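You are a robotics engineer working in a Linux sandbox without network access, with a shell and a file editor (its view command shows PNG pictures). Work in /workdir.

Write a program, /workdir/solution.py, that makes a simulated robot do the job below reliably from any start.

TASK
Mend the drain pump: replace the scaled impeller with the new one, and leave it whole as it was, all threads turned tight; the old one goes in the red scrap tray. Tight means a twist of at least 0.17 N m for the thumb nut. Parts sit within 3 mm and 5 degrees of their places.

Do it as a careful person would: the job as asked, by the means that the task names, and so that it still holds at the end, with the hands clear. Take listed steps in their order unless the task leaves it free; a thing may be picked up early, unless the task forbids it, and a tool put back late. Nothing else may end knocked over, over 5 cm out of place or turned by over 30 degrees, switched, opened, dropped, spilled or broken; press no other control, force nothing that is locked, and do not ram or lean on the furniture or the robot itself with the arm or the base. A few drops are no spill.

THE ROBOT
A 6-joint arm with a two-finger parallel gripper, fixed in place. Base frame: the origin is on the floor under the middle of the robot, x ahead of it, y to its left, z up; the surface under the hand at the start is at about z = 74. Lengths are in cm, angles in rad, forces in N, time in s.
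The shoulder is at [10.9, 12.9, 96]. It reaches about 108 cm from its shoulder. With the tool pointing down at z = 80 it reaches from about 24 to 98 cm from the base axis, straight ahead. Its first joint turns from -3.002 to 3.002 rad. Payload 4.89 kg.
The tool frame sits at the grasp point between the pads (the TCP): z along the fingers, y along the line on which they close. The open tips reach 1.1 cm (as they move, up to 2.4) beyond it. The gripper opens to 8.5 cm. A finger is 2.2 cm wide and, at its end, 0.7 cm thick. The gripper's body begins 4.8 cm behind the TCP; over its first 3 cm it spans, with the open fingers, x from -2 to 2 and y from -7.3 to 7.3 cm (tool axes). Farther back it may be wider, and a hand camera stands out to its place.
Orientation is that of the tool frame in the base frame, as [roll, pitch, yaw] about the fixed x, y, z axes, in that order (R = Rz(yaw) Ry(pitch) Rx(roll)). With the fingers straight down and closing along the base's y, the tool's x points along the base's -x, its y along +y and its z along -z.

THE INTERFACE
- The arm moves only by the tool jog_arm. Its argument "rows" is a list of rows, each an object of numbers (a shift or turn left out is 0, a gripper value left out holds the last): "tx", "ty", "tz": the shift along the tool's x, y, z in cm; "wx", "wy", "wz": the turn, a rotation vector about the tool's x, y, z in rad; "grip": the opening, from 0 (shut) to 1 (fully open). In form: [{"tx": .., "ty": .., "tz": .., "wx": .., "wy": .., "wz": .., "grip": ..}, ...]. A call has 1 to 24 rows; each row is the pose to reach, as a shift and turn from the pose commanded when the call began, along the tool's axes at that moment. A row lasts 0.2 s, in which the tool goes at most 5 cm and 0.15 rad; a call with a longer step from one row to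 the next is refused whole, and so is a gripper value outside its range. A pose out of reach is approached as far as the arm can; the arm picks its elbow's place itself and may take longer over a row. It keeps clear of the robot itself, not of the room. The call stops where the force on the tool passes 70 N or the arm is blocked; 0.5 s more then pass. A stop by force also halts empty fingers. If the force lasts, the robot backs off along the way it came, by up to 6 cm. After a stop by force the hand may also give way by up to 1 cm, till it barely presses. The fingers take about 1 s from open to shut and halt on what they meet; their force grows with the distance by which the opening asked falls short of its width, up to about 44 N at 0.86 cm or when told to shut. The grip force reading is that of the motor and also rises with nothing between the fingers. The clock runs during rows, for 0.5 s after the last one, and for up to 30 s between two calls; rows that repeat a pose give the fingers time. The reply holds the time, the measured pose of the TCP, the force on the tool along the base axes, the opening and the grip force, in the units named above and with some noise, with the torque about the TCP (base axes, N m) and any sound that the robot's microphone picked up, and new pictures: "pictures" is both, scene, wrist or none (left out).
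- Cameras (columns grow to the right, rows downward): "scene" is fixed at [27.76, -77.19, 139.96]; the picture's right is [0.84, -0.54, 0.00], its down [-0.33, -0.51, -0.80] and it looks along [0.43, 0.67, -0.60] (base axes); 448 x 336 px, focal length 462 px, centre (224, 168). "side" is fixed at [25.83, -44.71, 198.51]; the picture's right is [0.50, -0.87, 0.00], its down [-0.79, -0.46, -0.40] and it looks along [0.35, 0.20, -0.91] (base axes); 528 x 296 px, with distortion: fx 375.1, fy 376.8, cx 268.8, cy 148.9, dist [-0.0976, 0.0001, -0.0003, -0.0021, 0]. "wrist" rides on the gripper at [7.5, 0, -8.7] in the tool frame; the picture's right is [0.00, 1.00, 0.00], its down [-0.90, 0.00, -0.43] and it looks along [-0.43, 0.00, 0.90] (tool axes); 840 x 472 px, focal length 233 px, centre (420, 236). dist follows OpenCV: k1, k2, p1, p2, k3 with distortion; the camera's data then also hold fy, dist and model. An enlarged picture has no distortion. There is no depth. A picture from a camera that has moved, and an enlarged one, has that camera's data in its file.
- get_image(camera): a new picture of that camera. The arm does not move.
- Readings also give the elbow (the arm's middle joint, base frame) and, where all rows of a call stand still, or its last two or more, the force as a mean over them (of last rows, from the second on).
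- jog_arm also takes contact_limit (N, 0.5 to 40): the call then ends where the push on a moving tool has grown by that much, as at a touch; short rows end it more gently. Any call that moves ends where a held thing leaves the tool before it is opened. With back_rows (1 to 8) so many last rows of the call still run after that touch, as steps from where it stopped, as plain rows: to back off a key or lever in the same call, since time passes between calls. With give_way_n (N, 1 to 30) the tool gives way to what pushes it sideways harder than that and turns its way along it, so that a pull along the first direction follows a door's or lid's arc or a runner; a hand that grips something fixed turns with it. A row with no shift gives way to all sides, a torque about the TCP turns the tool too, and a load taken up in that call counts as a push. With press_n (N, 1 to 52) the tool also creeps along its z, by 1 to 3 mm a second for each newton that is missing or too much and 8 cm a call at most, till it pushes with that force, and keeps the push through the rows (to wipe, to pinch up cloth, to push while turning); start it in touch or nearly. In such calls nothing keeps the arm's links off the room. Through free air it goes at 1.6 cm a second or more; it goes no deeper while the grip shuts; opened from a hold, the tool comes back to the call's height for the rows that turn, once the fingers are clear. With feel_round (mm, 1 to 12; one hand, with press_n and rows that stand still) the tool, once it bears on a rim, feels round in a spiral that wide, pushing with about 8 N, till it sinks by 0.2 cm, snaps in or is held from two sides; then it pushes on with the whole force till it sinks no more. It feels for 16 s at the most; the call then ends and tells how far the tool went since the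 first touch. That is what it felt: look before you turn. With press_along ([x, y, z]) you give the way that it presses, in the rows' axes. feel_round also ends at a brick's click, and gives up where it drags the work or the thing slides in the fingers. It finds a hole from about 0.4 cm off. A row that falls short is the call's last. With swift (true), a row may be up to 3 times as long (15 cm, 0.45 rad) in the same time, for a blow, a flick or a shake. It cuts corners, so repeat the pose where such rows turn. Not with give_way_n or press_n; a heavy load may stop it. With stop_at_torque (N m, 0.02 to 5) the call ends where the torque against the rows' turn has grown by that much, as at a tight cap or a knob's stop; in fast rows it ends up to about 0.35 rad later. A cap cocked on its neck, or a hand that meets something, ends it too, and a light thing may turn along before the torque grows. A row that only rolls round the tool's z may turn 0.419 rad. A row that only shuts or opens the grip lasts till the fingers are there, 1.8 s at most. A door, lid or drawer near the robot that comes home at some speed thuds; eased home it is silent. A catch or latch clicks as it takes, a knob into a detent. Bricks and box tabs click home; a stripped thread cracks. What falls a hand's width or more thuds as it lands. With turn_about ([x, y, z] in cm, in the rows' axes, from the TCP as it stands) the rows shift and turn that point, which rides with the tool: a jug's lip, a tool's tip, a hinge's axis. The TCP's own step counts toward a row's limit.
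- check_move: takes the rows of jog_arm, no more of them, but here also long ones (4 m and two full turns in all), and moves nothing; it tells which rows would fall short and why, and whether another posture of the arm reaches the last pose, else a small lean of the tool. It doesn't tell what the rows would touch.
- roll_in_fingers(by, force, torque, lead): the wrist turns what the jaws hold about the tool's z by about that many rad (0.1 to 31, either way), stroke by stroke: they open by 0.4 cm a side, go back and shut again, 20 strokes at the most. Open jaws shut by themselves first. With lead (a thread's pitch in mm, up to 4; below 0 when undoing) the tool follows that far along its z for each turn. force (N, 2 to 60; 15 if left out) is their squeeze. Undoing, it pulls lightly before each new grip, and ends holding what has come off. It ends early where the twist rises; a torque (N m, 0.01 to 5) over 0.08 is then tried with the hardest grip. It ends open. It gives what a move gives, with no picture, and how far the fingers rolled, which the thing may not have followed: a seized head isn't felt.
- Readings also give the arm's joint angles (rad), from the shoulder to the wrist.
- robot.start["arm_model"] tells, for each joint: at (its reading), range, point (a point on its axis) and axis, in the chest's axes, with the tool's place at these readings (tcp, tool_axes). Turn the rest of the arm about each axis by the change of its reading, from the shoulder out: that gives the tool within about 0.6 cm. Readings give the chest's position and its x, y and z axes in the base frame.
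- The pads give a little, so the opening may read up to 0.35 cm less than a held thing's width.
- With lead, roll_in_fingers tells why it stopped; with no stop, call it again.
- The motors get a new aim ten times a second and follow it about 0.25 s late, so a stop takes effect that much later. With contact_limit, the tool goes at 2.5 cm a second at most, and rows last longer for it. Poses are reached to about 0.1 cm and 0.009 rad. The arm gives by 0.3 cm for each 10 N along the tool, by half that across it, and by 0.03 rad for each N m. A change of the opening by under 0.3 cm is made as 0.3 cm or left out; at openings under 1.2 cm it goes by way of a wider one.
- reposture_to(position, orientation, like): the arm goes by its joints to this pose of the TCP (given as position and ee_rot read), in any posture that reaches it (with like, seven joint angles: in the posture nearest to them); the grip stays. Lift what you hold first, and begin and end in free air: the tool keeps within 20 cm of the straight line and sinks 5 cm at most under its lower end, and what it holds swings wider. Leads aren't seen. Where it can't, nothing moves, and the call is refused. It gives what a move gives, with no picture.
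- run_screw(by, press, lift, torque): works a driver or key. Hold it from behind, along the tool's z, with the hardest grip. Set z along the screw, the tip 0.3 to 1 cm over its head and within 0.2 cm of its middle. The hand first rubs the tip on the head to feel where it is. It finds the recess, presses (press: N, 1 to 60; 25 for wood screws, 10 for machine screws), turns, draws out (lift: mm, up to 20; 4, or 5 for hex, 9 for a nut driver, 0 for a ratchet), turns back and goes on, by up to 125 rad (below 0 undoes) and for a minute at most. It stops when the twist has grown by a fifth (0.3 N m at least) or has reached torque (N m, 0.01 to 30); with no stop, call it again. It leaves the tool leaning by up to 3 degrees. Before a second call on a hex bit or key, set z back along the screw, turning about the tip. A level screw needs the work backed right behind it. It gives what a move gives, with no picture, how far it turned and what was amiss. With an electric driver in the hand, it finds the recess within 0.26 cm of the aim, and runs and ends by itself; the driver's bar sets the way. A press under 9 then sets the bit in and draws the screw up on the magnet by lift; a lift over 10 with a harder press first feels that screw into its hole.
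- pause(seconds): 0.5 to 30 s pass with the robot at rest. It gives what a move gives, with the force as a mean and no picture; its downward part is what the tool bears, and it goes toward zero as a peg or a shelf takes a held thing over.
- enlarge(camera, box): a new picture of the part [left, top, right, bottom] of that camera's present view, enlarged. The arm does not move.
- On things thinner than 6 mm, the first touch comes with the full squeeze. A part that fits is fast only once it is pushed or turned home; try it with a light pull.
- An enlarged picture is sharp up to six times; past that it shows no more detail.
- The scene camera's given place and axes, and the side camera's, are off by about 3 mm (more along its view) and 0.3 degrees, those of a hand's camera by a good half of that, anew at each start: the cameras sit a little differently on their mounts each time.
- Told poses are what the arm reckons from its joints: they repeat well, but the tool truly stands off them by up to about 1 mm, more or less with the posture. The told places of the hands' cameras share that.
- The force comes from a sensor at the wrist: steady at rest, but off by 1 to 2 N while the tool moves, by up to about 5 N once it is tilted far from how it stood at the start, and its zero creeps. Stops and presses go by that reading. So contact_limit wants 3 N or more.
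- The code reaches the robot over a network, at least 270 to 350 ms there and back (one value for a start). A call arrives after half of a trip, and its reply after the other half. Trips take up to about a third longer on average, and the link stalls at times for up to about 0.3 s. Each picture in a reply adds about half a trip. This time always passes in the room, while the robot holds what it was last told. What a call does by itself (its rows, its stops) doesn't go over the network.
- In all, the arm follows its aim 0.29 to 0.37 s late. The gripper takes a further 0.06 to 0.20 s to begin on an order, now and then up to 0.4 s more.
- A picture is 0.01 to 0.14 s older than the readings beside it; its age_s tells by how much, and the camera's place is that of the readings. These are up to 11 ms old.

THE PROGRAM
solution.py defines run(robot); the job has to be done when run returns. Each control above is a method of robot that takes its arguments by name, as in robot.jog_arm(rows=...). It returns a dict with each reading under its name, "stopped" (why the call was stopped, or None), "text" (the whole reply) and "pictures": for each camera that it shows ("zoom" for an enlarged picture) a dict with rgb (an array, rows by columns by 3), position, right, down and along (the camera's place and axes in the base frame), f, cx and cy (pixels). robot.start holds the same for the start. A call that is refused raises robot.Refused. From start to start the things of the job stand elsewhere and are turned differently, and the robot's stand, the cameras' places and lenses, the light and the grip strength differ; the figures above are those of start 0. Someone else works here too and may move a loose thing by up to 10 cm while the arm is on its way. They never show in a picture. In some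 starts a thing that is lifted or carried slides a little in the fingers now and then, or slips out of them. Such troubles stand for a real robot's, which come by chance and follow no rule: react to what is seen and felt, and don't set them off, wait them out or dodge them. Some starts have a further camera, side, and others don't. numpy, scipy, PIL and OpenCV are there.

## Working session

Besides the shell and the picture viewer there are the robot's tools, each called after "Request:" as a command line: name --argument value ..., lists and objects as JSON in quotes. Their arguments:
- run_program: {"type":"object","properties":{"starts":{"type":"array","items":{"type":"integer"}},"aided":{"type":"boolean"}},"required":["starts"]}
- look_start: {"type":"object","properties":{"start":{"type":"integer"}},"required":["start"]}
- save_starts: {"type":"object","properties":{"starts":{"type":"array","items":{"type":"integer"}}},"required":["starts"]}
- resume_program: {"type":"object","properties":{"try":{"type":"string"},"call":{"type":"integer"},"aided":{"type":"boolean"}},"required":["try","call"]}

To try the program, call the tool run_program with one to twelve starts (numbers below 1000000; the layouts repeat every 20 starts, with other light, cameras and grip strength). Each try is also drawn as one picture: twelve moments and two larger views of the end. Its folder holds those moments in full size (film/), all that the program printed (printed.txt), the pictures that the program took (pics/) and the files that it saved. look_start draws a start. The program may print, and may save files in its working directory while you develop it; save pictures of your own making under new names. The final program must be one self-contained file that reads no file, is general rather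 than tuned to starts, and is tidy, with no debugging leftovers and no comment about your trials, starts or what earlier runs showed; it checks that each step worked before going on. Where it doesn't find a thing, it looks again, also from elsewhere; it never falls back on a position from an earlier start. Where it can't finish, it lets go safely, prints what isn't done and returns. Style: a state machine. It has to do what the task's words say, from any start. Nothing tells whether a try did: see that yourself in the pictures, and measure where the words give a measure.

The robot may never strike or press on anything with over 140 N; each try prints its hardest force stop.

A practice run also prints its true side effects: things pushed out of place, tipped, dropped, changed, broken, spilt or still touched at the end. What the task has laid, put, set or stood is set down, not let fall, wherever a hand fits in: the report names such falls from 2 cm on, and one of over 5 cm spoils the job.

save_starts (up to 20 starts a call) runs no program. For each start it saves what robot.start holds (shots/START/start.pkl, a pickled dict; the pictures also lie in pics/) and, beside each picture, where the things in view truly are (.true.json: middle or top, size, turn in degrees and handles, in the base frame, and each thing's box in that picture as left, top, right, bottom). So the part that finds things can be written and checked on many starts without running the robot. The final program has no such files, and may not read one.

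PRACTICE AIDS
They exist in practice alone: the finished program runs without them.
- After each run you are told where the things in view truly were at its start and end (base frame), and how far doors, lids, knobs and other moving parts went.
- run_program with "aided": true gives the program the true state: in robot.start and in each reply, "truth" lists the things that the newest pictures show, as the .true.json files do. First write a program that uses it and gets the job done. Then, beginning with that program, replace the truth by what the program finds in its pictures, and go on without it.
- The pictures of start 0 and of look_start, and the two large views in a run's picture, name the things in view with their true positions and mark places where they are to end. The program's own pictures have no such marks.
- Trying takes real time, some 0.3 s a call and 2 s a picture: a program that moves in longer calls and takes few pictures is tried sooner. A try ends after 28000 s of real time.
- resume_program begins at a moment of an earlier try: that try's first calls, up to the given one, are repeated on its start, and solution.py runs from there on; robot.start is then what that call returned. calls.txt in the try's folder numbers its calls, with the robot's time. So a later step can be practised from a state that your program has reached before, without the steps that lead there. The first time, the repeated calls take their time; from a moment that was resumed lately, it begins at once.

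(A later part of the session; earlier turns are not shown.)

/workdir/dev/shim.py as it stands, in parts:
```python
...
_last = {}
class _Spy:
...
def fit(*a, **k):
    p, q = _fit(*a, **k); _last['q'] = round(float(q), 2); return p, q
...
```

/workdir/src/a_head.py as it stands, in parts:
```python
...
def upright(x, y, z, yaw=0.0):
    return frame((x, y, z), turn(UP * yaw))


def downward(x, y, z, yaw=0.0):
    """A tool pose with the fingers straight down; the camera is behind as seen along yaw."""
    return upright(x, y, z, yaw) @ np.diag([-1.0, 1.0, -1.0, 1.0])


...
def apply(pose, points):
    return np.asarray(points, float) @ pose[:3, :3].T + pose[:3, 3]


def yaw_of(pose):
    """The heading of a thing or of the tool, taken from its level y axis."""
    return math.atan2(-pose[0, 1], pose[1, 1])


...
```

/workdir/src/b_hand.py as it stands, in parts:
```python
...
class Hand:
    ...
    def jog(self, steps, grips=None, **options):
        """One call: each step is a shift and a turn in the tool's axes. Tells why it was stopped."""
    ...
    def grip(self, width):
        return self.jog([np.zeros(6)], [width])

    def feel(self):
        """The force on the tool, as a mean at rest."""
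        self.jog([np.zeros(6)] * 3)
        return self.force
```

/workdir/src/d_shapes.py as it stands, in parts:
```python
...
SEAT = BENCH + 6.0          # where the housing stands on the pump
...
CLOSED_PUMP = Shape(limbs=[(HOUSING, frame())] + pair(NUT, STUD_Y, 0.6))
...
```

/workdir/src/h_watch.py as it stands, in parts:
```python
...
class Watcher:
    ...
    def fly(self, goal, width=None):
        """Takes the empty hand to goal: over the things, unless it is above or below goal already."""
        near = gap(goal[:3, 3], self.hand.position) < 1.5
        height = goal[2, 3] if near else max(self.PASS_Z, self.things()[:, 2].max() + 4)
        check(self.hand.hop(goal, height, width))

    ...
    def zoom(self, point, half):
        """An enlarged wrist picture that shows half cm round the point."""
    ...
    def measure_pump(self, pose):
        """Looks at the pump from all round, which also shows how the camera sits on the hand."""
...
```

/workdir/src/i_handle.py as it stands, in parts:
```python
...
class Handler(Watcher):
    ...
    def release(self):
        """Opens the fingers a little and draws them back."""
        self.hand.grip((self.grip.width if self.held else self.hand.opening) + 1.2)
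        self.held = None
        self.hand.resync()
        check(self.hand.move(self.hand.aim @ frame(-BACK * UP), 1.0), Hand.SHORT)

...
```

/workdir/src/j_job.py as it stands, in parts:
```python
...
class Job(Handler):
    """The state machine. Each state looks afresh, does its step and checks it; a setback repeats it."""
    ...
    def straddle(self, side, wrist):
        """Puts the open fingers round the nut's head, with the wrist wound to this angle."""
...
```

Request:
resume_program --try "runs/024_start4" --call 597 --aided true

```text
start 4: the program ran to its end; ended at 1221 s after 61 calls; force stops 0; side effects: none; picture: runs/025_start4/film.png
truly, at the start (base frame, cm): new impeller middle [56.9, -45.6, 75.2], turned -88.0 degrees; pump housing middle [56.1, -29.0, 83.0], turned -90.0 degrees; thumb nut middle [57.3, -23.8, 82.8], turned -90.0 degrees; thumb nut middle [57.3, -34.2, 82.8], turned -90.0 degrees; scaled impeller middle [57.3, -29.0, 81.5], turned -90.0 degrees; scrap tray top [58.3, -12.0, 74.4], turned -90.0 degrees
truly, at the end (base frame, cm): new impeller middle [57.3, -29.0, 81.5], turned -91.0 degrees; pump housing middle [56.2, -29.0, 83.0], turned -90.0 degrees; thumb nut middle [57.3, -23.8, 82.8], turned 6.0 degrees; thumb nut middle [57.3, -34.2, 82.8], turned 22.0 degrees; scaled impeller middle [58.0, -12.1, 75.6], turned -92.0 degrees; scrap tray top [58.3, -12.0, 74.4], turned -90.0 degrees; red scrap tray middle [58.3, -12.0, 75.5], turned -90.0 degrees; drain pump leaflet middle [81.9, -18.3, 87.3], turned -93.0 degrees; rubber diaphragm middle [55.9, -59.2, 75.1], turned 90.0 degrees; rubber diaphragm middle [60.5, -59.2, 75.1], turned 90.0 degrees; rubber diaphragm middle [51.3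, -59.2, 75.1], turned 90.0 degrees; flow limiter middle [65.8, -59.2, 75.6], turned 90.0 degrees; brass hose union middle [71.0, -59.2, 77.2], turned 90.0 degrees; grey seal tray middle [60.8, -62.2, 74.7], turned -90.0 degrees; steel plunger middle [58.3, -65.8, 76.1], turned 90.0 degrees; steel plunger middle [53.3, -65.8, 76.1], turned 90.0 degrees
1 tighten [(0.005, 0.24), (0.016, 0.34), (0.028, 0.32), (0.037, 0.36), (0.049, 0.37), (0.058, 0.43), (0.075, 0.5)] []
-1 undo [(-0.004, 0.13), (-0.018, 0.06), (-0.032, -0.07), (-0.039, 0.17), (-0.053, -0.1), (-0.068, 0.07), (-0.075, 0.15), (-0.089, -0.04), (-0.105, 0.08), (-0.112, 0.0), (-0.126, 0.16), (-0.142, 0.02), (-0.149, 0.12), (-0.164, 0.04)] []
```

```bash
cd /workdir && cut -c1-150 runs/025_start4/log.txt | tail -48; grep -E "roll |stop_at_torque" runs/024_start4/log.txt | cut -c1-330 | tail -5
```

```text
1146.8   #14 jog_ 4  p=[57.15, -28.96, 91.03] q6=2.346 F=[-0.3, 0.4, 0.8] Tz=0.01 o=8.52 
1146.8 = measure_pump #15 True q=0.78 pump=[ 57.29 -28.91  80.  ] -0.1 mount=[-0.02  0.15 -0.07] err=[-0.11  0.09  0.03] dyaw=-0.1 tilt=0.0/0
1152.9   #16 jog_ 21  p=[57.2, -24.2, 90.17] q6=-0.408 F=[0.1, -0.2, 0.0] Tz=0.0 o=3.48 
1154.6   #17 jog_ 4  p=[57.24, -23.78, 89.73] q6=-0.67 F=[0.1, 0.6, 0.9] Tz=0.02 o=3.48 
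1155.9   #18 jog_ 2  p=[57.23, -23.79, 89.74] q6=0.0 F=[0.4, 0.2, 0.4] Tz=0.01 o=3.48 
1157.1   #19 jog_ 1  p=[57.24, -23.8, 88.24] q6=-0.003 F=[-0.4, 0.2, 1.2] Tz=0.02 o=3.48 
1158.3   #20 jog_ 1  p=[57.28, -23.73, 88.22] q6=0.0 F=[-0.3, 0.3, 1.2] Tz=0.02 o=3.48 
1159.5   #21 jog_ 1  p=[57.28, -23.73, 88.22] q6=-0.005 F=[0.0, 0.0, 1.0] Tz=0.01 o=3.48 
1161.2   #22 jog_ 4 {'contact_limit': 8} p=[57.28, -23.73, 86.33] q6=-0.005 F=[-0.1, 0.6, 0.8] Tz=0.01 o=3.48 
1162.3   #23 jog_ 1  p=[57.27, -23.72, 86.32] q6=-0.005 F=[-0.26, 0.42, 0.71] Tz=0.01 o=3.48 
1163.5   #24 jog_ 1  p=[57.26, -23.7, 86.2] q6=-0.003 F=[-0.3, 0.6, 0.8] Tz=0.02 o=3.48 
1164.6   #25 jog_ 1  p=[57.38, -23.77, 86.21] q6=0.0 F=[-0.5, 0.6, 0.6] Tz=0.01 o=3.48 
1165.8   #26 jog_ 1  p=[57.34, -23.64, 86.3] q6=0.005 F=[-0.2, 0.0, 0.7] Tz=0.0 o=3.48 
1167.3   #27 jog_ 1  p=[57.26, -23.75, 86.32] q6=0.005 F=[-1.78, -1.56, 1.13] Tz=0.09 o=2.48 
1168.8   #28 jog_ 3  p=[57.26, -23.75, 86.32] q6=0.005 F=[-2.38, -2.16, 1.35] Tz=-0.08 o=2.48 
1170.4   #29 jog_ 3  p=[57.26, -23.75, 86.32] q6=0.01 F=[-1.64, -2.44, 1.02] Tz=0.16 o=2.48 
1172.0   #30 jog_ 3  p=[57.27, -23.75, 86.32] q6=0.021 F=[-1.53, -2.62, 0.92] Tz=0.26 o=2.48 
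1173.5   #31 jog_ 3  p=[57.28, -23.75, 86.32] q6=0.033 F=[-1.52, -2.64, 0.94] Tz=0.24 o=2.48 
1175.1   #32 jog_ 3  p=[57.28, -23.76, 86.32] q6=0.042 F=[-1.37, -2.64, 0.87] Tz=0.28 o=2.48 
1176.7   #33 jog_ 3  p=[57.29, -23.76, 86.32] q6=0.054 F=[-1.64, -2.82, 0.92] Tz=0.29 o=2.48 
1178.2   #34 jog_ 3  p=[57.29, -23.76, 86.32] q6=0.063 F=[-1.39, -2.66, 0.84] Tz=0.35 o=2.48 
1179.8   #35 jog_ 3  p=[57.3, -23.77, 86.32] q6=0.08 F=[-1.28, -2.86, 0.98] Tz=0.42 o=2.48 
1181.3   #36 jog_ 1  p=[57.33, -23.69, 86.31] q6=0.093 F=[-0.63, -0.43, 0.7] Tz=0.01 o=3.68 
1183.3   #37 jog_ 5  p=[57.33, -23.65, 91.31] q6=0.093 F=[0.3, 0.0, 0.4] Tz=-0.01 o=3.68 
1185.9   #38 jog_ 8  p=[57.3, -34.13, 89.71] q6=-0.808 F=[0.1, 0.3, 0.9] Tz=0.02 o=3.36 
1187.2   #39 jog_ 2  p=[57.3, -34.1, 89.71] q6=0.002 F=[0.3, 0.7, 0.6] Tz=0.01 o=3.36 
1188.4   #40 jog_ 1  p=[57.3, -34.13, 88.17] q6=-0.002 F=[-0.2, 0.1, 0.1] Tz=0.02 o=3.36 
1189.6   #41 jog_ 1  p=[57.3, -34.11, 88.24] q6=0.002 F=[0.0, 0.3, 0.2] Tz=0.01 o=3.36 
1191.3   #42 jog_ 4 {'contact_limit': 8} p=[57.29, -34.13, 86.26] q6=0.002 F=[0.0, 0.4, 0.6] Tz=0.02 o=3.36 
1192.5   #43 jog_ 1  p=[57.28, -34.13, 86.27] q6=0.002 F=[-0.05, 0.7, 0.63] Tz=0.01 o=3.36 
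1194.0   #44 jog_ 1  p=[57.26, -34.15, 86.27] q6=0.002 F=[-0.66, 0.05, 0.94] Tz=0.1 o=2.48 
1195.6   #45 jog_ 3  p=[57.26, -34.15, 86.27] q6=0.002 F=[-1.23, -0.62, 1.11] Tz=-0.17 o=2.48 
1197.1   #46 jog_ 3  p=[57.26, -34.15, 86.27] q6=-0.002 F=[-0.21, 0.27, 0.95] Tz=-0.04 o=2.48 
1198.7   #47 jog_ 3  p=[57.26, -34.15, 86.27] q6=-0.016 F=[0.26, 0.61, 0.73] Tz=-0.11 o=2.48 
1200.2   #48 jog_ 3  p=[57.26, -34.15, 86.26] q6=-0.03 F=[0.4, 0.53, 0.78] Tz=-0.24 o=2.48 
1201.7   #49 jog_ 3  p=[57.26, -34.15, 86.26] q6=-0.037 F=[0.39, 0.48, 0.83] Tz=0.0 o=2.48 
1203.3   #50 jog_ 3  p=[57.26, -34.15, 86.26] q6=-0.051 F=[0.41, 0.47, 0.73] Tz=-0.27 o=2.48 
1204.8   #51 jog_ 3  p=[57.26, -34.15, 86.25] q6=-0.066 F=[0.16, 0.25, 0.62] Tz=-0.1 o=2.48 
1206.4   #52 jog_ 3  p=[57.26, -34.15, 86.25] q6=-0.073 F=[0.09, 0.19, 0.69] Tz=-0.02 o=2.48 
1207.9   #53 jog_ 3  p=[57.26, -34.15, 86.25] q6=-0.087 F=[0.2, 0.13, 0.72] Tz=-0.21 o=2.48 
1209.5   #54 jog_ 3  p=[57.25, -34.15, 86.24] q6=-0.103 F=[0.13, 0.13, 0.82] Tz=-0.09 o=2.48 
1211.0   #55 jog_ 3  p=[57.25, -34.15, 86.24] q6=-0.11 F=[0.16, 0.09, 0.83] Tz=-0.17 o=2.48 
1212.5   #56 jog_ 3  p=[57.25, -34.15, 86.24] q6=-0.124 F=[0.34, -0.07, 0.78] Tz=-0.01 o=2.48 
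1214.1   #57 jog_ 3  p=[57.25, -34.15, 86.24] q6=-0.14 F=[0.54, 0.01, 0.97] Tz=-0.15 o=2.48 
1215.7   #58 jog_ 3  p=[57.25, -34.16, 86.23] q6=-0.147 F=[0.59, 0.07, 1.04] Tz=-0.05 o=2.48 
1217.2   #59 jog_ 3  p=[57.25, -34.16, 86.23] q6=-0.162 F=[0.32, 0.23, 0.94] Tz=-0.13 o=2.48 
1218.9   #60 jog_ 1  p=[57.25, -34.16, 86.23] q6=-0.164 F=[0.3, 0.29, 0.8] Tz=0.02 o=3.68 
1221.0   #61 jog_ 6  p=[57.26, -34.15, 91.26] q6=-0.164 F=[-0.4, 0.6, -0.1] Tz=-0.02 o=3.68 
1023.8   #551 jog_ 14 {'stop_at_torque': 0.1} p=[57.14, -23.75, 86.37] q6=2.611 F=[-3.3, -3.5, 3.0] Tz=0.01 o=2.48 
1034.5   #554 jog_ 14 {'stop_at_torque': 0.1} p=[57.16, -23.75, 86.4] q6=2.604 F=[-4.2, -3.1, 2.5] Tz=0.03 o=2.48 
1042.9 ! #557 jog_ 14 {'stop_at_torque': 0.1} p=[57.4, -23.72, 86.41] q6=-1.197 F=[-2.1, -1.1, 1.8] Tz=-0.14 o=2.48 stopped in row 7: the torque grew by the amount asked; the commanded pose is now the measured one
1070.9 ! #567 roll 0 {'by': 3, 'lead': 0.8, 'force': 30, 'torque': 0.3} p=[57.34, -23.75, 86.27] q6=-1.6 F=[-0.32, 0.18, 0.4] Tz=0.01 o=3.8 fingers rolled: 0.14 | strokes: 2 | stopped: the twist at the wrist rose to the torque asked for
1104.1 ! #581 roll 0 {'by': 3, 'lead': 0.8, 'force': 30, 'torque': 0.3} p=[57.35, -34.14, 86.33] q6=-1.538 F=[0.02, 0.76, 0.14] Tz=0.0 o=3.76 fingers rolled: 0.314 | strokes: 2 | stopped: the twist at the wrist rose to the torque asked for
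```

```bash
cd /workdir; ls; ls dev src; wc -l src/*; cat dev/build.sh; cat dev/torque.py; cat dev/shim.py; cat dev/drop2.py
```

```text
__pycache__
dev
pics
runs
shots
solution.py
src
start0
dev:
base.py
build.sh
collect1.py
collect2.py
drop1.py
drop2.py
lib.py
map1.py
mont.py
mount0.npy
mount1.npy
mount11.npy
mount2.npy
mount3.npy
mount5.npy
mount6.npy
ov.py
poses.json
shim.py
show.sh
spec.py
src_v1
src_v2
src_v3
torque.py

src:
a_head.py
b_hand.py
c_eye.py
d_fit.py
d_shapes.py
d_sweep.py
e_calib.py
e_pose.py
f_plan.py
g_parts.py
h_watch.py
i_handle.py
j_job.py
   81 src/a_head.py
  168 src/b_hand.py
  139 src/c_eye.py
   61 src/d_fit.py
   82 src/d_shapes.py
   35 src/d_sweep.py
   25 src/e_calib.py
   49 src/e_pose.py
   32 src/f_plan.py
  108 src/g_parts.py
  247 src/h_watch.py
  222 src/i_handle.py
  199 src/j_job.py
 1448 total
#!/bin/sh
cd /workdir; cat src/a_head.py src/b_hand.py src/c_eye.py src/d_fit.py src/d_sweep.py src/d_shapes.py src/[e-j]_*.py "$@" > solution.py; python3 -m py_compile solution.py && wc -l solution.py

def run(robot):
    job = Job(_Spy(robot)); _last['job'] = job
    job.pump = upright(57.3, -29.0, SEAT, 0.0); job.tray = None
    job.fly(job.pump @ downward(0, 0, 12))
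    pose, q = fit([job.zoom(apply(job.pump, (0, 0, 4)), 7.5)], CLOSED_PUMP, job.pump, (0.5, 0.5, 0.3, 0, 0, 0.05))
    job.measure_pump(upright(*pose[:2, 3], SEAT, yaw_of(pose)))
    hand = job.hand
    for side, way in ((1, 1), (-1, -1)):
        job.straddle(side, 0.0)
        hand.grip(0); hand.feel(); t0 = hand.reply['ft_torque'][2]; q0 = hand.wrist; out = []
        for i in range(14):
            hand.jog([(0, 0, 0, 0, 0, way * 0.012)] * 3)
            t = hand.reply['ft_torque'][2] - t0
            out.append((round(hand.wrist - q0, 3), round(t, 2)))
            if abs(t) > 0.45: break
        print(side, 'tighten' if way > 0 else 'undo', out, [l for l in hand.reply['text'].split('\n') if 'sound' in l])
        job.release()


# ---- development shim
import time as _time
_last = {}
class _Spy:
    def __init__(self, robot):
        self._r = robot; self.start = robot.start; self.Refused = robot.Refused
    def __getattr__(self, name):
        f = getattr(self._r, name)
        def call(**kw):
            r = f(**kw); _last['n'] = _last.get('n', 0) + 1
            if r.get('truth') is not None: _last['truth'] = r['truth']
            if 'clock' in r: _last['clock'] = r['clock']
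            skip = ('stops so far', 'joint angles', 'elbow', 'chest', 'position', 'ee_rot', 'contact_force', 'ft_torque', 'opening', 'grip_force', 'clock', 'joints allow', 'mean force', 'truth', 'picture', 'force stops')
            extra = [l for l in r.get('text', '').split('\n') if l and not l.startswith(skip)]
            if name in ('jog_arm', 'roll_in_fingers'):
                opts = {k: v for k, v in kw.items() if k != 'rows'}
                routine = r['stopped'] and ('as much as was asked' in r['stopped']) and kw.get('contact_limit') == 4
                tag = '!' if (r['stopped'] or extra) and not routine else ' '
                _log(f"{tag} #{_last['n']} {name[:4]} {len(kw.get('rows', []))} {opts or ''} p={r['position']} q6={r['joint angles'][-1]} F={r.get('mean force') or r['contact_force']} Tz={r['ft_torque'][2]} o={r['opening']} {' | '.join(extra)[:260]}")
            if name == 'check_move' and 'short' in r['text']: _log(f"  #{_last['n']} check {r['text'][:150]}")
            return r
        return call
def _log(s):
    with open('log.txt', 'a') as f: f.write(f"{_last.get('clock', 0):6.1f} {s}\n")
def _near(part, pose):
    name = {'housing': 'pump housing'}.get(part.name, part.name)
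    c = apply(pose, (-1.2 if part.name == 'housing' else 0, 0, {'housing': 3.03, 'thumb nut': 2.2}.get(part.name, 1.2)))
    T = [t for t in _last.get('truth', []) if t['name'] == name and 'centre' in t]
    if not T: return f'tilt={math.degrees(tilt_of(pose)):.1f}'
    t = min(T, key=lambda t: np.linalg.norm(np.array(t['centre']) - c))
    dy = wrap(yaw_of(pose) - math.radians(t['yaw'] + 90), part.period) if part.period else 0
    return f"err={np.round(c - t['centre'], 2)} dyaw={math.degrees(dy):.1f} tilt={math.degrees(tilt_of(pose)):.1f}/{t['tilt']}"
def _loc(s, p): return np.round(apply(inverse(s.pump), p) + (0, 0, 6), 1)
_fit = fit
def fit(*a, **k):
    p, q = _fit(*a, **k); _last['q'] = round(float(q), 2); return p, q
_sweep = sweep
def sweep(*a, **k):
    F = _sweep(*a, **k); _last['s'] = [round(float(f[0]), 2) for f in F[:3]]
    if len(a[3]) == 49 and len(a[0]) == 3: _last.setdefault('still', []).append(_last['s'][0])
    return F
_find_pose = find_pose
def find_pose(pictures, part, point, *a):
    t = _time.time(); p, q = _find_pose(pictures, part, point, *a)
    _log(f"= find_pose #{_last['n']} {part.name} clue={_loc(_last['job'], point)} q={q:.2f} at={_loc(_last['job'], part.middle(p))} {_near(part, p)} {_time.time() - t:.0f}s"); return p, q
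def _wrap(name, after=None):
    f = getattr(Job, name)
    def g(self, *a, **k):
        _last['job'] = self
        if after is None: _log(f'> {name} {[getattr(x, "name", x) for x in a if not isinstance(x, np.ndarray)]} #{_last.get("n")}')
        try: r = f(self, *a, **k)
        except Setback as e:
            if e is not _last.get('e'): _log(f'X {name}: {e} q={_last.get("q")} s={_last.get("s")}')
            _last['e'] = e; raise
        if after: _log(f'= {name} #{_last.get("n")} ' + after(self, r, *a))
        return r
    setattr(Job, name, g)
for _n in ('find_pump', 'remove_nut', 'remove_housing', 'scrap_old', 'fit_new', 'fit_housing', 'fit_nut', 'tighten', 'inspect', 'let_go', 'press_home'): _wrap(_n)
_wrap('measure_pump', lambda s, r, *a: f"{r} q={_last['q']} " + (f"pump={np.round(s.pump[:3, 3], 2)} {math.degrees(yaw_of(s.pump)):.1f} mount={np.round(s.mount[:3, 3], 2)} {_near(s.housing, s.pump)}" if r else ''))
_wrap('height_on', lambda s, r, p, *a: f"{p.name} h={r if r is None else round(r, 2)} q={_last['q']} {_near(p, p.pose) if p.pose is not None else ''}")
_wrap('recognise', lambda s, r, p, *a: f"{p.name} q={_last['q']} at={_loc(s, p.middle(p.pose))} {_near(p, p.pose)}")
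_wrap('look_in_hand', lambda s, r: f"{s.held.name} q={_last['q']} slid={np.round((s.grip.tool @ s.grasp)[:3, 3], 2)} {np.round(np.degrees(angle_of(s.grip.tool @ s.grasp)), 1)} {_near(s.held, s.hand.pose @ s.grasp)}")
_wrap('take_stock', lambda s, r: f"still={_last.pop('still', '')} tray={_loc(s, s.tray[:3, 3])} " + str([np.round(s.tray[:3, 3] - t['top'], 1).tolist() for t in _last.get('truth', []) if t['name'] == 'scrap tray']))
_wrap('best_grip', lambda s, r, p, pose: f"{p.name} rank={r[0].rank:.1f} w={r[0].width} open={r[1]:.1f} clear={r[2]} lean={math.degrees(lean_of(pose @ r[0].tool)):.0f} slope={(pose @ r[0].tool)[2, 1]:.2f} land={r[0].landing is not None and round(math.degrees(tilt_of(r[0].landing)))}")
_wrap('righting_pose', lambda s, r: f"at={_loc(s, s.held.middle(r))} tilt={math.degrees(tilt_of(r)):.0f} lean={math.degrees(lean_of(r @ s.grip.tool)):.0f}")
_wrap('lower', lambda s, r, d: f"{None if r is None else _loc(s, r[:3, 3])} {None if r is None else round(apply(r, s.held.skin)[:, 2].min() - BENCH, 2)}")
def run(robot):
    t = _time.time(); Job(_Spy(robot)).run(); print('real', round(_time.time() - t))

# ---- test drops
_CHANCE = {'thumb nut': 0.3, 'housing': 0.55, 'scaled impeller': 0.6, 'new impeller': 0.6}
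class _Dropper(_Spy):
    def __init__(self, robot):
        super().__init__(robot)
        self.rng = np.random.default_rng(int(robot.start['pictures']['wrist']['rgb'].mean() * 1e4) + 1)
        self.left = None; self.seen = set()
    def jog_arm(self, **kw):
        call = _Spy.__getattr__(self, 'jog_arm'); job = _last.get('job')
        part = job and job.held
        if not part: self.left = None; return call(**kw)
        key = (id(part), _last.get('state'))
        if key not in self.seen:
            self.seen.add(key)
            if self.rng.random() < _CHANCE[part.name]: self.left = int(self.rng.integers(4, 42))
        rows = kw['rows']
        if self.left is None or len(kw) > 1 or any('grip' in r for r in rows): return call(**kw)
        if self.left >= len(rows): self.left -= len(rows); return call(**kw)
        rows = rows[:self.left + 2]
        for r in rows[max(0, self.left - 1):]: r['grip'] = min(1, (job.grip.width + 0.6) / 8.5)
        self.left = None
        call(rows=rows); r = call(rows=[dict(grip=0)])
        _log(f"! TEST DROP {part.name} at {_loc(job, r['position'])}")
        return {**r, 'stopped': 'test drop', 'text': 'is now the measured one'}
def _mark(name):
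    f = getattr(Job, name)
    def g(self, *a): _last['state'] = (name, a); return f(self, *a)
    setattr(Job, name, g)
for _n in ('remove_nut', 'remove_housing', 'scrap_old', 'fit_new', 'fit_housing', 'fit_nut'): _mark(_n)
def run(robot):
    t = _time.time(); Job(_Dropper(robot)).run(); print('real', round(_time.time() - t))
```

```bash
cd /workdir; cat src/j_job.py
```

```text
# ---------------------------------------------------------------------------- the job

class Job(Handler):
    """The state machine. Each state looks afresh, does its step and checks it; a setback repeats it."""

    TRIES = 12
    PITCH = 0.08        # of the thumb nuts' thread
    STROKE = 5.2        # how far the wrist turns a nut with one grip
    TWIST = 0.3         # N m, to tighten a nut
    HOME = 0.15         # how far over its seat a part may seem to stand

    def run(self):
        states = [('find the pump', self.find_pump),
                  ('take off the right thumb nut', lambda: self.remove_nut(-1)),
                  ('take off the left thumb nut', lambda: self.remove_nut(1)),
                  ('lift off the housing', self.remove_housing),
                  ('put the scaled impeller in the scrap tray', self.scrap_old),
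                  ('fit the new impeller', self.fit_new),
                  ('put the housing back', self.fit_housing),
                  ('screw on the right thumb nut', lambda: self.fit_nut(-1)),
                  ('screw on the left thumb nut', lambda: self.fit_nut(1)),
                  ('tighten the left thumb nut', lambda: self.tighten(1)),
                  ('tighten the right thumb nut', lambda: self.tighten(-1)),
                  ('check the work', self.inspect)]
        state, setbacks = 0, [0] * len(states)
        while state < len(states) and setbacks[state] < self.TRIES:
            name, step = states[state]
            try:
                step()
                state += 1
            except (Setback, self.robot.Refused) as trouble:
                print(f'{name}: {trouble}')
                self.let_go()
                setbacks[state] += 1
                if isinstance(trouble, Undone):
                    state -= 1
        self.hand.hop(raised(self.hand.aim, max(0.0, self.SURVEY_Z - self.hand.aim[2, 3])), BENCH)
        if state < len(states):
            print('Not done: ' + '; '.join(name for name, _ in states[state:]) + '.')
        else:
            print('The pump is mended.')

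    # ------------------------------------------------------------------ the states

    def remove_nut(self, side):
        self.take_stock()
        if self.on_stud(side):
            self.unscrew(side)
        else:
            self.fetch(self.nuts[side])
        self.park((-12, 9 * side))

    def remove_housing(self):
        self.take_stock()
        self.fetch(self.housing)
        self.park((-14, 0))

    def scrap_old(self):
        self.take_stock()
        if self.in_tray(self.old) and not self.best_grip(self.old, self.old.pose)[2]:
            return
        self.fetch(self.old)
        for _ in range(3):
            goal = self.facing(upright(*self.tray[:3, 3], yaw_of(self.pump)))
            self.carry(raised(goal, 4))
            self.locate_tray([self.picture()])
            if gap(self.tray[:3, 3], goal[:3, 3]) < 1.0:
                self.set_down(goal)
                return
        raise Setback('the tray is not where it was')

    def fit_new(self):
        seat = self.shaft_seat()
        self.take_stock()
        self.fetch(self.new)
        self.line_up(self.facing(raised(seat, 2.3)))
        check(self.hand.jog([np.zeros(6)] * 4, press_n=25, feel_round=3), 'felt', 'sank')
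        self.new.pose = seat
        self.release()
        if self.is_home(self.new, seat, 1.7):
            return
        if self.new.sure:
            self.press_home(self.new.pose)
        if not self.is_home(self.new, seat, 1.7):
            raise Setback('it is not home on the shaft')

    def fit_housing(self):
        self.take_stock()
        if gap(self.housing.middle(self.housing.pose), self.pump[:3, 3]) < 9:
            self.fetch(self.housing)
            self.park((-14, 0))
        if not self.is_home(self.new, self.shaft_seat(), 1.7):
            raise Undone('the new impeller is not home on the shaft')
        self.fetch(self.housing)
        self.insert(self.pump, 2.2, 0.3)
        if not self.is_home(self.housing, self.pump, 1.8):
            raise Setback('it is not seated over the studs')

    def fit_nut(self, side):
        nut, seat = self.nuts[side], self.nut_seat(side)
        self.take_stock()
        if not self.is_at(self.housing, self.pump):
            raise Undone('the housing is not on the pump')
        if not self.on_stud(side):
            self.fetch(nut)
            self.insert(raised(seat, 0.5), 1.2, 0.25)
            if not self.on_stud(side):
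                raise Setback('it does not stand on its stud')
        self.screw_on(side)
        if not self.is_home(nut, seat, 1.0):
            if nut.sure:
                self.remove_nut(side)
            raise Setback('it has not run down its thread')

    def tighten(self, side):
        self.straddle(side, -2.0)
        for twist in (self.TWIST, 0.8 * self.TWIST):
            self.hand.reply = self.robot.roll_in_fingers(by=3, lead=10 * self.PITCH, force=30, torque=twist)
            self.hand.resync()
            if 'torque asked for' in self.hand.reply['text']:
                self.release()
                return
        raise Setback('the twist asked for was not reached')

    def inspect(self):
        self.take_stock()
        if not self.in_tray(self.old):
            self.scrap_old()
        self.fly(self.pump @ downward(0, 0, 12))
        pose, quality = fit([self.zoom(apply(self.pump, (0, 0, 4)), 7.5)], CLOSED_PUMP, self.pump, (0.3, 0.3, 0.3, 0, 0, 0.05))
        if quality < self.RECOGNISED or np.linalg.norm(pose[:3, 3] - self.pump[:3, 3]) > 0.2:
            raise Setback('the pump does not look as it did')

    # ------------------------------------------------------------------ work on the pump

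    def press_home(self, pose):
        """Pushes on the impeller's hub with the shut fingers."""
        goal = pose @ downward(0, 0, self.new.height + fingertips(0))
        check(self.hand.settle(raised(goal, 1.0), width=0))
        self.hand.move(raised(goal, -0.5), 0.15, contact_limit=4)
        self.hand.jog([np.zeros(6)] * 10, press_n=45)
        check(self.hand.move(raised(goal, 3), 1.0))

    def is_home(self, part, seat, most):
        height = self.height_on(part, seat, most)
        return height is not None and height < self.HOME

    def on_stud(self, side):
        return self.height_on(self.nuts[side], self.nut_seat(side), 1.0) is not None

    def straddle(self, side, wrist):
        """Puts the open fingers round the nut's head, with the wrist wound to this angle."""
        nut, seat, hand = self.nuts[side], self.nut_seat(side), self.hand
        goal = raised(seat @ nut.plain.tool, 0.5 * (nut.pose[2, 3] - seat[2, 3]))
        self.fly(raised(goal, 3.5), nut.plain.width + 1.0)
        check(hand.roll(wrist - hand.wrist))
        goal = downward(*goal[:3, 3], yaw_of(hand.aim))
        check(hand.settle(raised(goal, 2.0)))
        check(hand.move(goal, 0.5, contact_limit=8))
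        check(hand.settle(goal))

    def unscrew(self, side):
        """Undoes the nut stroke by stroke, and ends holding it once a light pull lifts it."""
        nut, hand = self.nuts[side], self.hand
        self.straddle(side, self.STROKE / 2)
        rise, nut.sure = self.PITCH * self.STROKE / (2 * math.pi), False
        for stroke in range(16):
            check(hand.roll(-self.STROKE, width=0, advance=-rise * (stroke < 8)))
            if not self.holds(nut.plain):
                raise Setback('it is not in the fingers')
            if stroke >= 6:
                rest, before = hand.aim, hand.feel()
                check(hand.move(raised(rest, 0.5), 0.25))
                if (before - hand.feel())[2] < 4:
                    self.held, self.grip, self.grasp = nut, nut.plain, inverse(raised(nut.plain.tool, -0.25))
                    self.check_hold()
                    return
                check(hand.move(rest, 0.25))
            check(hand.roll(self.STROKE, width=nut.plain.width + 1.0))
        raise Setback('it does not come off its thread')

    def screw_on(self, side):
        """Runs the nut down stroke by stroke, pressing lightly, till the twist rises."""
        nut, hand = self.nuts[side], self.hand
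        self.straddle(side, -self.STROKE / 2)
        for _ in range(14):
            hand.grip(0)
            if not self.holds(nut.plain):
                raise Setback('it is not in the fingers')
            if hand.roll(self.STROKE, advance=0.15, stop_at_torque=0.1):
                break
            check(hand.roll(-self.STROKE, width=nut.plain.width + 1.0, advance=-0.15))
        self.release()


def run(robot):
    Job(robot).run()
```

```bash
cd /workdir; cat > dev/torque.py <<'EOF'

def run(robot):
    job = Job(_Spy(robot)); _last['job'] = job
    job.pump = upright(57.3, -29.0, SEAT, 0.0); job.tray = None
    job.fly(job.pump @ downward(0, 0, 12))
    pose, q = fit([job.zoom(apply(job.pump, (0, 0, 4)), 7.5)], CLOSED_PUMP, job.pump, (0.5, 0.5, 0.3, 0, 0, 0.05))
    job.measure_pump(upright(*pose[:2, 3], SEAT, yaw_of(pose)))
    hand = job.hand
    def mean_t(n=6):
        return float(np.mean([robot.pause(seconds=0.5)['ft_torque'][2] for _ in range(n)]))
    for side, way in ((-1, 1), (1, 1)):
        job.straddle(side, 0.0)
        t0 = mean_t(3)
        hand.grip(0); hand.feel(); q0 = hand.wrist; out = [round(mean_t() - t0, 2)]
        for i in range(12):
            hand.jog([(0, 0, 0, 0, 0, way * 0.012)] * 3)
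            t = mean_t() - t0
            out.append((round(hand.wrist - q0, 3), round(t, 2)))
            if abs(t) > 0.36: break
        print(side, 'tighten' if way > 0 else 'undo', out, [l for l in hand.reply['text'].split('\n') if 'sound' in l])
        job.release()
EOF
dev/build.sh dev/shim.py dev/torque.py; cat src/a_head.py src/b_hand.py
```

```text
1539 solution.py
"""Replaces the drain pump's impeller.  Lengths are in cm, angles in rad, forces in N."""
import contextlib
import functools
import math
import re

import cv2
import numpy as np
from scipy.optimize import least_squares
from scipy.spatial import cKDTree
from scipy.spatial.transform import Rotation

UP = np.array([0.0, 0.0, 1.0])
BENCH = 74.0


# ---------------------------------------------------------------------------- geometry

def wrap(angle, period=2 * math.pi):
    return (angle + period / 2) % period - period / 2


def turn(vector):
    return Rotation.from_rotvec(vector).as_matrix()


def frame(position=(0, 0, 0), axes=None):
    pose = np.eye(4)
    pose[:3, 3] = position
    if axes is not None:
        pose[:3, :3] = axes
    return pose


def upright(x, y, z, yaw=0.0):
    return frame((x, y, z), turn(UP * yaw))


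def downward(x, y, z, yaw=0.0):
    """A tool pose with the fingers straight down; the camera is behind as seen along yaw."""
    return upright(x, y, z, yaw) @ np.diag([-1.0, 1.0, -1.0, 1.0])


def raised(pose, by):
    return frame(UP * by) @ pose


def apply(pose, points):
    return np.asarray(points, float) @ pose[:3, :3].T + pose[:3, 3]


def yaw_of(pose):
    """The heading of a thing or of the tool, taken from its level y axis."""
    return math.atan2(-pose[0, 1], pose[1, 1])


def tilt_of(pose):
    """How far the z axis is from straight up."""
    return math.acos(max(-1.0, min(1.0, pose[2, 2])))


def lean_of(tool):
    """How far the fingers are from pointing straight down."""
    return math.pi - tilt_of(tool)


def gap(a, b):
    """The distance of two points as seen from above."""
    return math.hypot(a[0] - b[0], a[1] - b[1])


def angle_of(pose):
    return Rotation.from_matrix(pose[:3, :3]).as_rotvec()


def nudge(step):
    """The pose change for a shift and a rotation vector, given as six numbers."""
    return frame(step[:3], turn(step[3:]))


inverse = np.linalg.inv


# ---------------------------------------------------------------------------- the hand

class Hand:
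    """Moves the arm to poses in the base frame, and keeps track of the pose commanded."""

    GIVE = np.array([0.015, 0.015, 0.03])   # cm for each N, along the tool's axes
    WRIST = (24.2, 10.0)                    # the wrist's first joint: behind the TCP, and inward from there
    MID_RANGE = 58.0                        # from the shoulder, where the arm is freest
    FULL_OPENING = 8.5
    SHORT = 'out of reach'

    def __init__(self, robot):
        self.robot = robot
        self.reply = robot.start
        self.aim = self.pose
        self.zero = np.array(self.reply['contact_force'], float)
        chest = frame(self.reply['chest position'], np.array(self.reply['chest axes'], float).T)
        self.shoulder = apply(chest, self.reply['arm_model']['point'][0])

    @property
    def pose(self):
        return frame(self.reply['position'], Rotation.from_euler('xyz', self.reply['ee_rot']).as_matrix())

    @property
    def position(self):
        return np.array(self.reply['position'], float)

    @property
    def force(self):
        return np.array(self.reply.get('mean force') or self.reply['contact_force'], float) - self.zero

    @property
    def opening(self):
        return self.reply['opening']

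    @property
    def wrist(self):
        return self.reply['joint angles'][-1]

    @staticmethod
    def rows(steps):
        return [dict(zip(('tx', 'ty', 'tz', 'wx', 'wy', 'wz'), map(float, step))) for step in steps]

    def step_to(self, pose):
        step = inverse(self.aim) @ pose
        return np.r_[step[:3, 3], angle_of(step)]

    def jog(self, steps, grips=None, **options):
        """One call: each step is a shift and a turn in the tool's axes. Tells why it was stopped."""
        rows = self.rows(steps)
        for row, width in zip(rows, grips or ()):
            if width is not None:
                row['grip'] = min(1.0, width / self.FULL_OPENING)
        self.reply = self.robot.jog_arm(rows=rows, **options)
        self.aim = self.aim @ nudge(np.asarray(steps[-1], float))
        stopped = self.reply['stopped'] or (self.SHORT if self.SHORT in self.reply['text'] else None)
        if stopped or 'press_n' in options or np.linalg.norm(self.aim[:3, 3] - self.position) > 1.0:
            self.resync()
        return stopped

    def resync(self):
        """Takes the pose commanded from the pose measured and from what presses on the tool."""
        self.aim = self.pose
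        if 'is now the measured one' not in self.reply['text']:
            self.aim = self.aim @ frame(-self.GIVE * (self.force @ self.aim[:3, :3]))

    def follow(self, poses, width=None, **options):
        while poses:
            steps = []
            for pose in poses[:24]:
                if steps and np.linalg.norm(self.step_to(pose)[3:]) > 2.9:
                    break
                steps.append(self.step_to(pose))
            poses = poses[len(steps):]
            stopped = self.jog(steps, [width] * len(steps), **options)
            if stopped:
                return stopped
        return None

    def wrist_at(self, goal):
        """The wrist's angle at goal, between -pi and pi."""
        bearings = [math.atan2(*(pose[:3, 3] - self.shoulder)[1::-1]) for pose in (self.aim, goal)]
        return wrap(self.wrist + bearings[1] - bearings[0] + yaw_of(self.aim) - yaw_of(goal))

    def line(self, start, goal, stride):
        """Poses on the straight way to goal; the tool turns the way round that the wrist allows."""
        swing = wrap(yaw_of(goal) - yaw_of(start))
        if abs(swing) > 0.05:
            swing += 2 * math.pi * round((self.wrist - swing - self.wrist_at(goal)) / (2 * math.pi))
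        lean = angle_of(inverse(frame(axes=turn(UP * swing)) @ start) @ goal)
        shift = goal[:3, 3] - start[:3, 3]
        count = max(1, math.ceil(np.linalg.norm(shift) / stride),
                    math.ceil((abs(swing) + np.linalg.norm(lean)) / 0.14))
        return [frame(start[:3, 3] + s * shift, turn(UP * s * swing) @ start[:3, :3] @ turn(s * lean))
                for s in np.arange(1, count + 1) / count]

    def eased(self, pose):
        """The pose, shifted a little toward the middle of the arm's range."""
        distance = gap(pose[:3, 3], self.shoulder)
        outward = (pose[:3, 3] - self.shoulder) * (1, 1, 0) / distance
        return frame(outward * math.copysign(4.0, self.MID_RANGE - distance)) @ pose

    def reaches(self, goal, height=BENCH):
        """Whether the arm can come down to goal from this height, with its wrist well over the bench."""
        back, outward = -goal[:3, 2], (goal[:3, 3] - self.shoulder)[:2]
        inward = -back[:2] @ outward / np.linalg.norm(outward)
        if goal[2, 3] + self.WRIST[0] * back[2] - self.WRIST[1] * inward / math.hypot(inward, back[2]) < BENCH + 11:
            return False
        start = self.eased(self.aim)
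        way = [start] + self.line(start, raised(goal, max(0.0, height - goal[2, 3])), 4.0)[::-4][::-1] + [goal]
        verdict = self.robot.check_move(rows=self.rows(map(self.step_to, way)))['text']
        return all(int(row) < len(way) - 1 for row in re.findall(r'\d+', ''.join(re.findall(r'short: [^(]*', verdict))))

    def within_reach(self, goal):
        """The goal, eased as far as it takes for the arm to get there."""
        for _ in range(6):
            if self.reaches(goal):
                break
            goal = self.eased(goal)
        return goal

    def move(self, goal, stride=4.0, width=None, **options):
        """Goes to goal in a straight line, by stride cm a row."""
        return self.follow(self.line(self.aim, goal, stride), width, **options)

    def hop(self, goal, height, width=None):
        """Goes to goal by way of this height: up, across and down. Where the arm falls short, it gives way."""
        end = raised(goal, max(0.0, height - goal[2, 3]))
        descent = [end] + self.line(end, goal, 2.5) if height > goal[2, 3] else []
        for _ in range(5):
            climb = end[2, 3] - self.aim[2, 3]
            stopped = self.move(raised(self.aim, climb)) if climb > 0.3 else None
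            stopped = stopped or self.follow(self.line(self.aim, end, 4.0) + descent, width)
            if stopped != self.SHORT:
                break
            self.move(raised(self.eased(self.aim), 1.0))
        return stopped

    def settle(self, goal, width=None, tolerance=0.03):
        """Goes to goal in free air, and trims the aim till the measured pose is there."""
        for _ in range(4):
            stopped = self.move(goal, width=width)
            if stopped:
                return stopped
            off = inverse(self.aim) @ self.pose
            self.aim = self.aim @ nudge(0.6 * np.r_[off[:3, 3], angle_of(off)])
            if gap(self.position, goal[:3, 3]) < tolerance and np.linalg.norm(angle_of(off)) < 0.005:
                break
        return None

    def roll(self, angle, width=None, advance=0.0, rate=0.41, **options):
        """Sets the opening, if one is given, then advances along the tool's z and rolls about it."""
        count = max(1, math.ceil(abs(angle) / rate))
        steps = [np.zeros(6)] if width is not None else []
        if advance:
            steps.append((0, 0, advance, 0, 0, 0))
        steps += [(0, 0, advance, 0, 0, angle * (i + 1) / count) for i in range(count)]
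        return self.jog(steps, [width], **options)

    def grip(self, width):
        return self.jog([np.zeros(6)], [width])

    def feel(self):
        """The force on the tool, as a mean at rest."""
        self.jog([np.zeros(6)] * 3)
        return self.force
```

Request:
resume_program --try "runs/024_start4" --call 597 --aided true

```text
start 4: the program ran to its end; ended at 1441 s after 229 calls; force stops 0; side effects: none; picture: runs/026_start4/film.png
truly, at the start (base frame, cm): new impeller middle [56.9, -45.6, 75.2], turned -88.0 degrees; pump housing middle [56.1, -29.0, 83.0], turned -90.0 degrees; thumb nut middle [57.3, -23.8, 82.8], turned -90.0 degrees; thumb nut middle [57.3, -34.2, 82.8], turned -90.0 degrees; scaled impeller middle [57.3, -29.0, 81.5], turned -90.0 degrees; scrap tray top [58.3, -12.0, 74.4], turned -90.0 degrees
truly, at the end (base frame, cm): new impeller middle [57.3, -29.0, 81.5], turned -91.0 degrees; pump housing middle [56.2, -29.0, 83.0], turned -90.0 degrees; thumb nut middle [57.3, -23.8, 82.8], turned 5.0 degrees; thumb nut middle [57.3, -34.2, 82.8], turned 13.0 degrees; scaled impeller middle [58.0, -12.1, 75.6], turned -92.0 degrees; scrap tray top [58.3, -12.0, 74.4], turned -90.0 degrees; red scrap tray middle [58.3, -12.0, 75.5], turned -90.0 degrees; drain pump leaflet middle [81.9, -18.3, 87.3], turned -93.0 degrees; rubber diaphragm middle [55.9, -59.2, 75.1], turned 90.0 degrees; rubber diaphragm middle [60.5, -59.2, 75.1], turned 90.0 degrees; rubber diaphragm middle [51.3, -59.2, 75.1], turned 90.0 degrees; flow limiter middle [65.8, -59.2, 75.6], turned 90.0 degrees; brass hose union middle [71.0, -59.2, 77.2], turned 90.0 degrees; grey seal tray middle [60.8, -62.2, 74.7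], turned -90.0 degrees; steel plunger middle [58.3, -65.8, 76.1], turned 90.0 degrees; steel plunger middle [53.3, -65.8, 76.1], turned 90.0 degrees
-1 tighten [-0.07, (0.01, 0.04), (0.022, 0.07), (0.033, -0.01), (0.043, 0.08), (0.056, 0.04), (0.066, -0.03), (0.082, 0.01), (0.092, 0.04), (0.106, 0.03), (0.118, 0.04), (0.129, 0.07), (0.141, 0.07)] []
1 tighten [-0.0, (0.01, 0.03), (0.019, 0.04), (0.031, 0.1), (0.043, 0.05), (0.052, 0.1), (0.068, 0.11), (0.08, 0.04), (0.089, 0.14), (0.101, 0.07), (0.115, 0.06), (0.129, 0.06), (0.141, 0.05)] []
```

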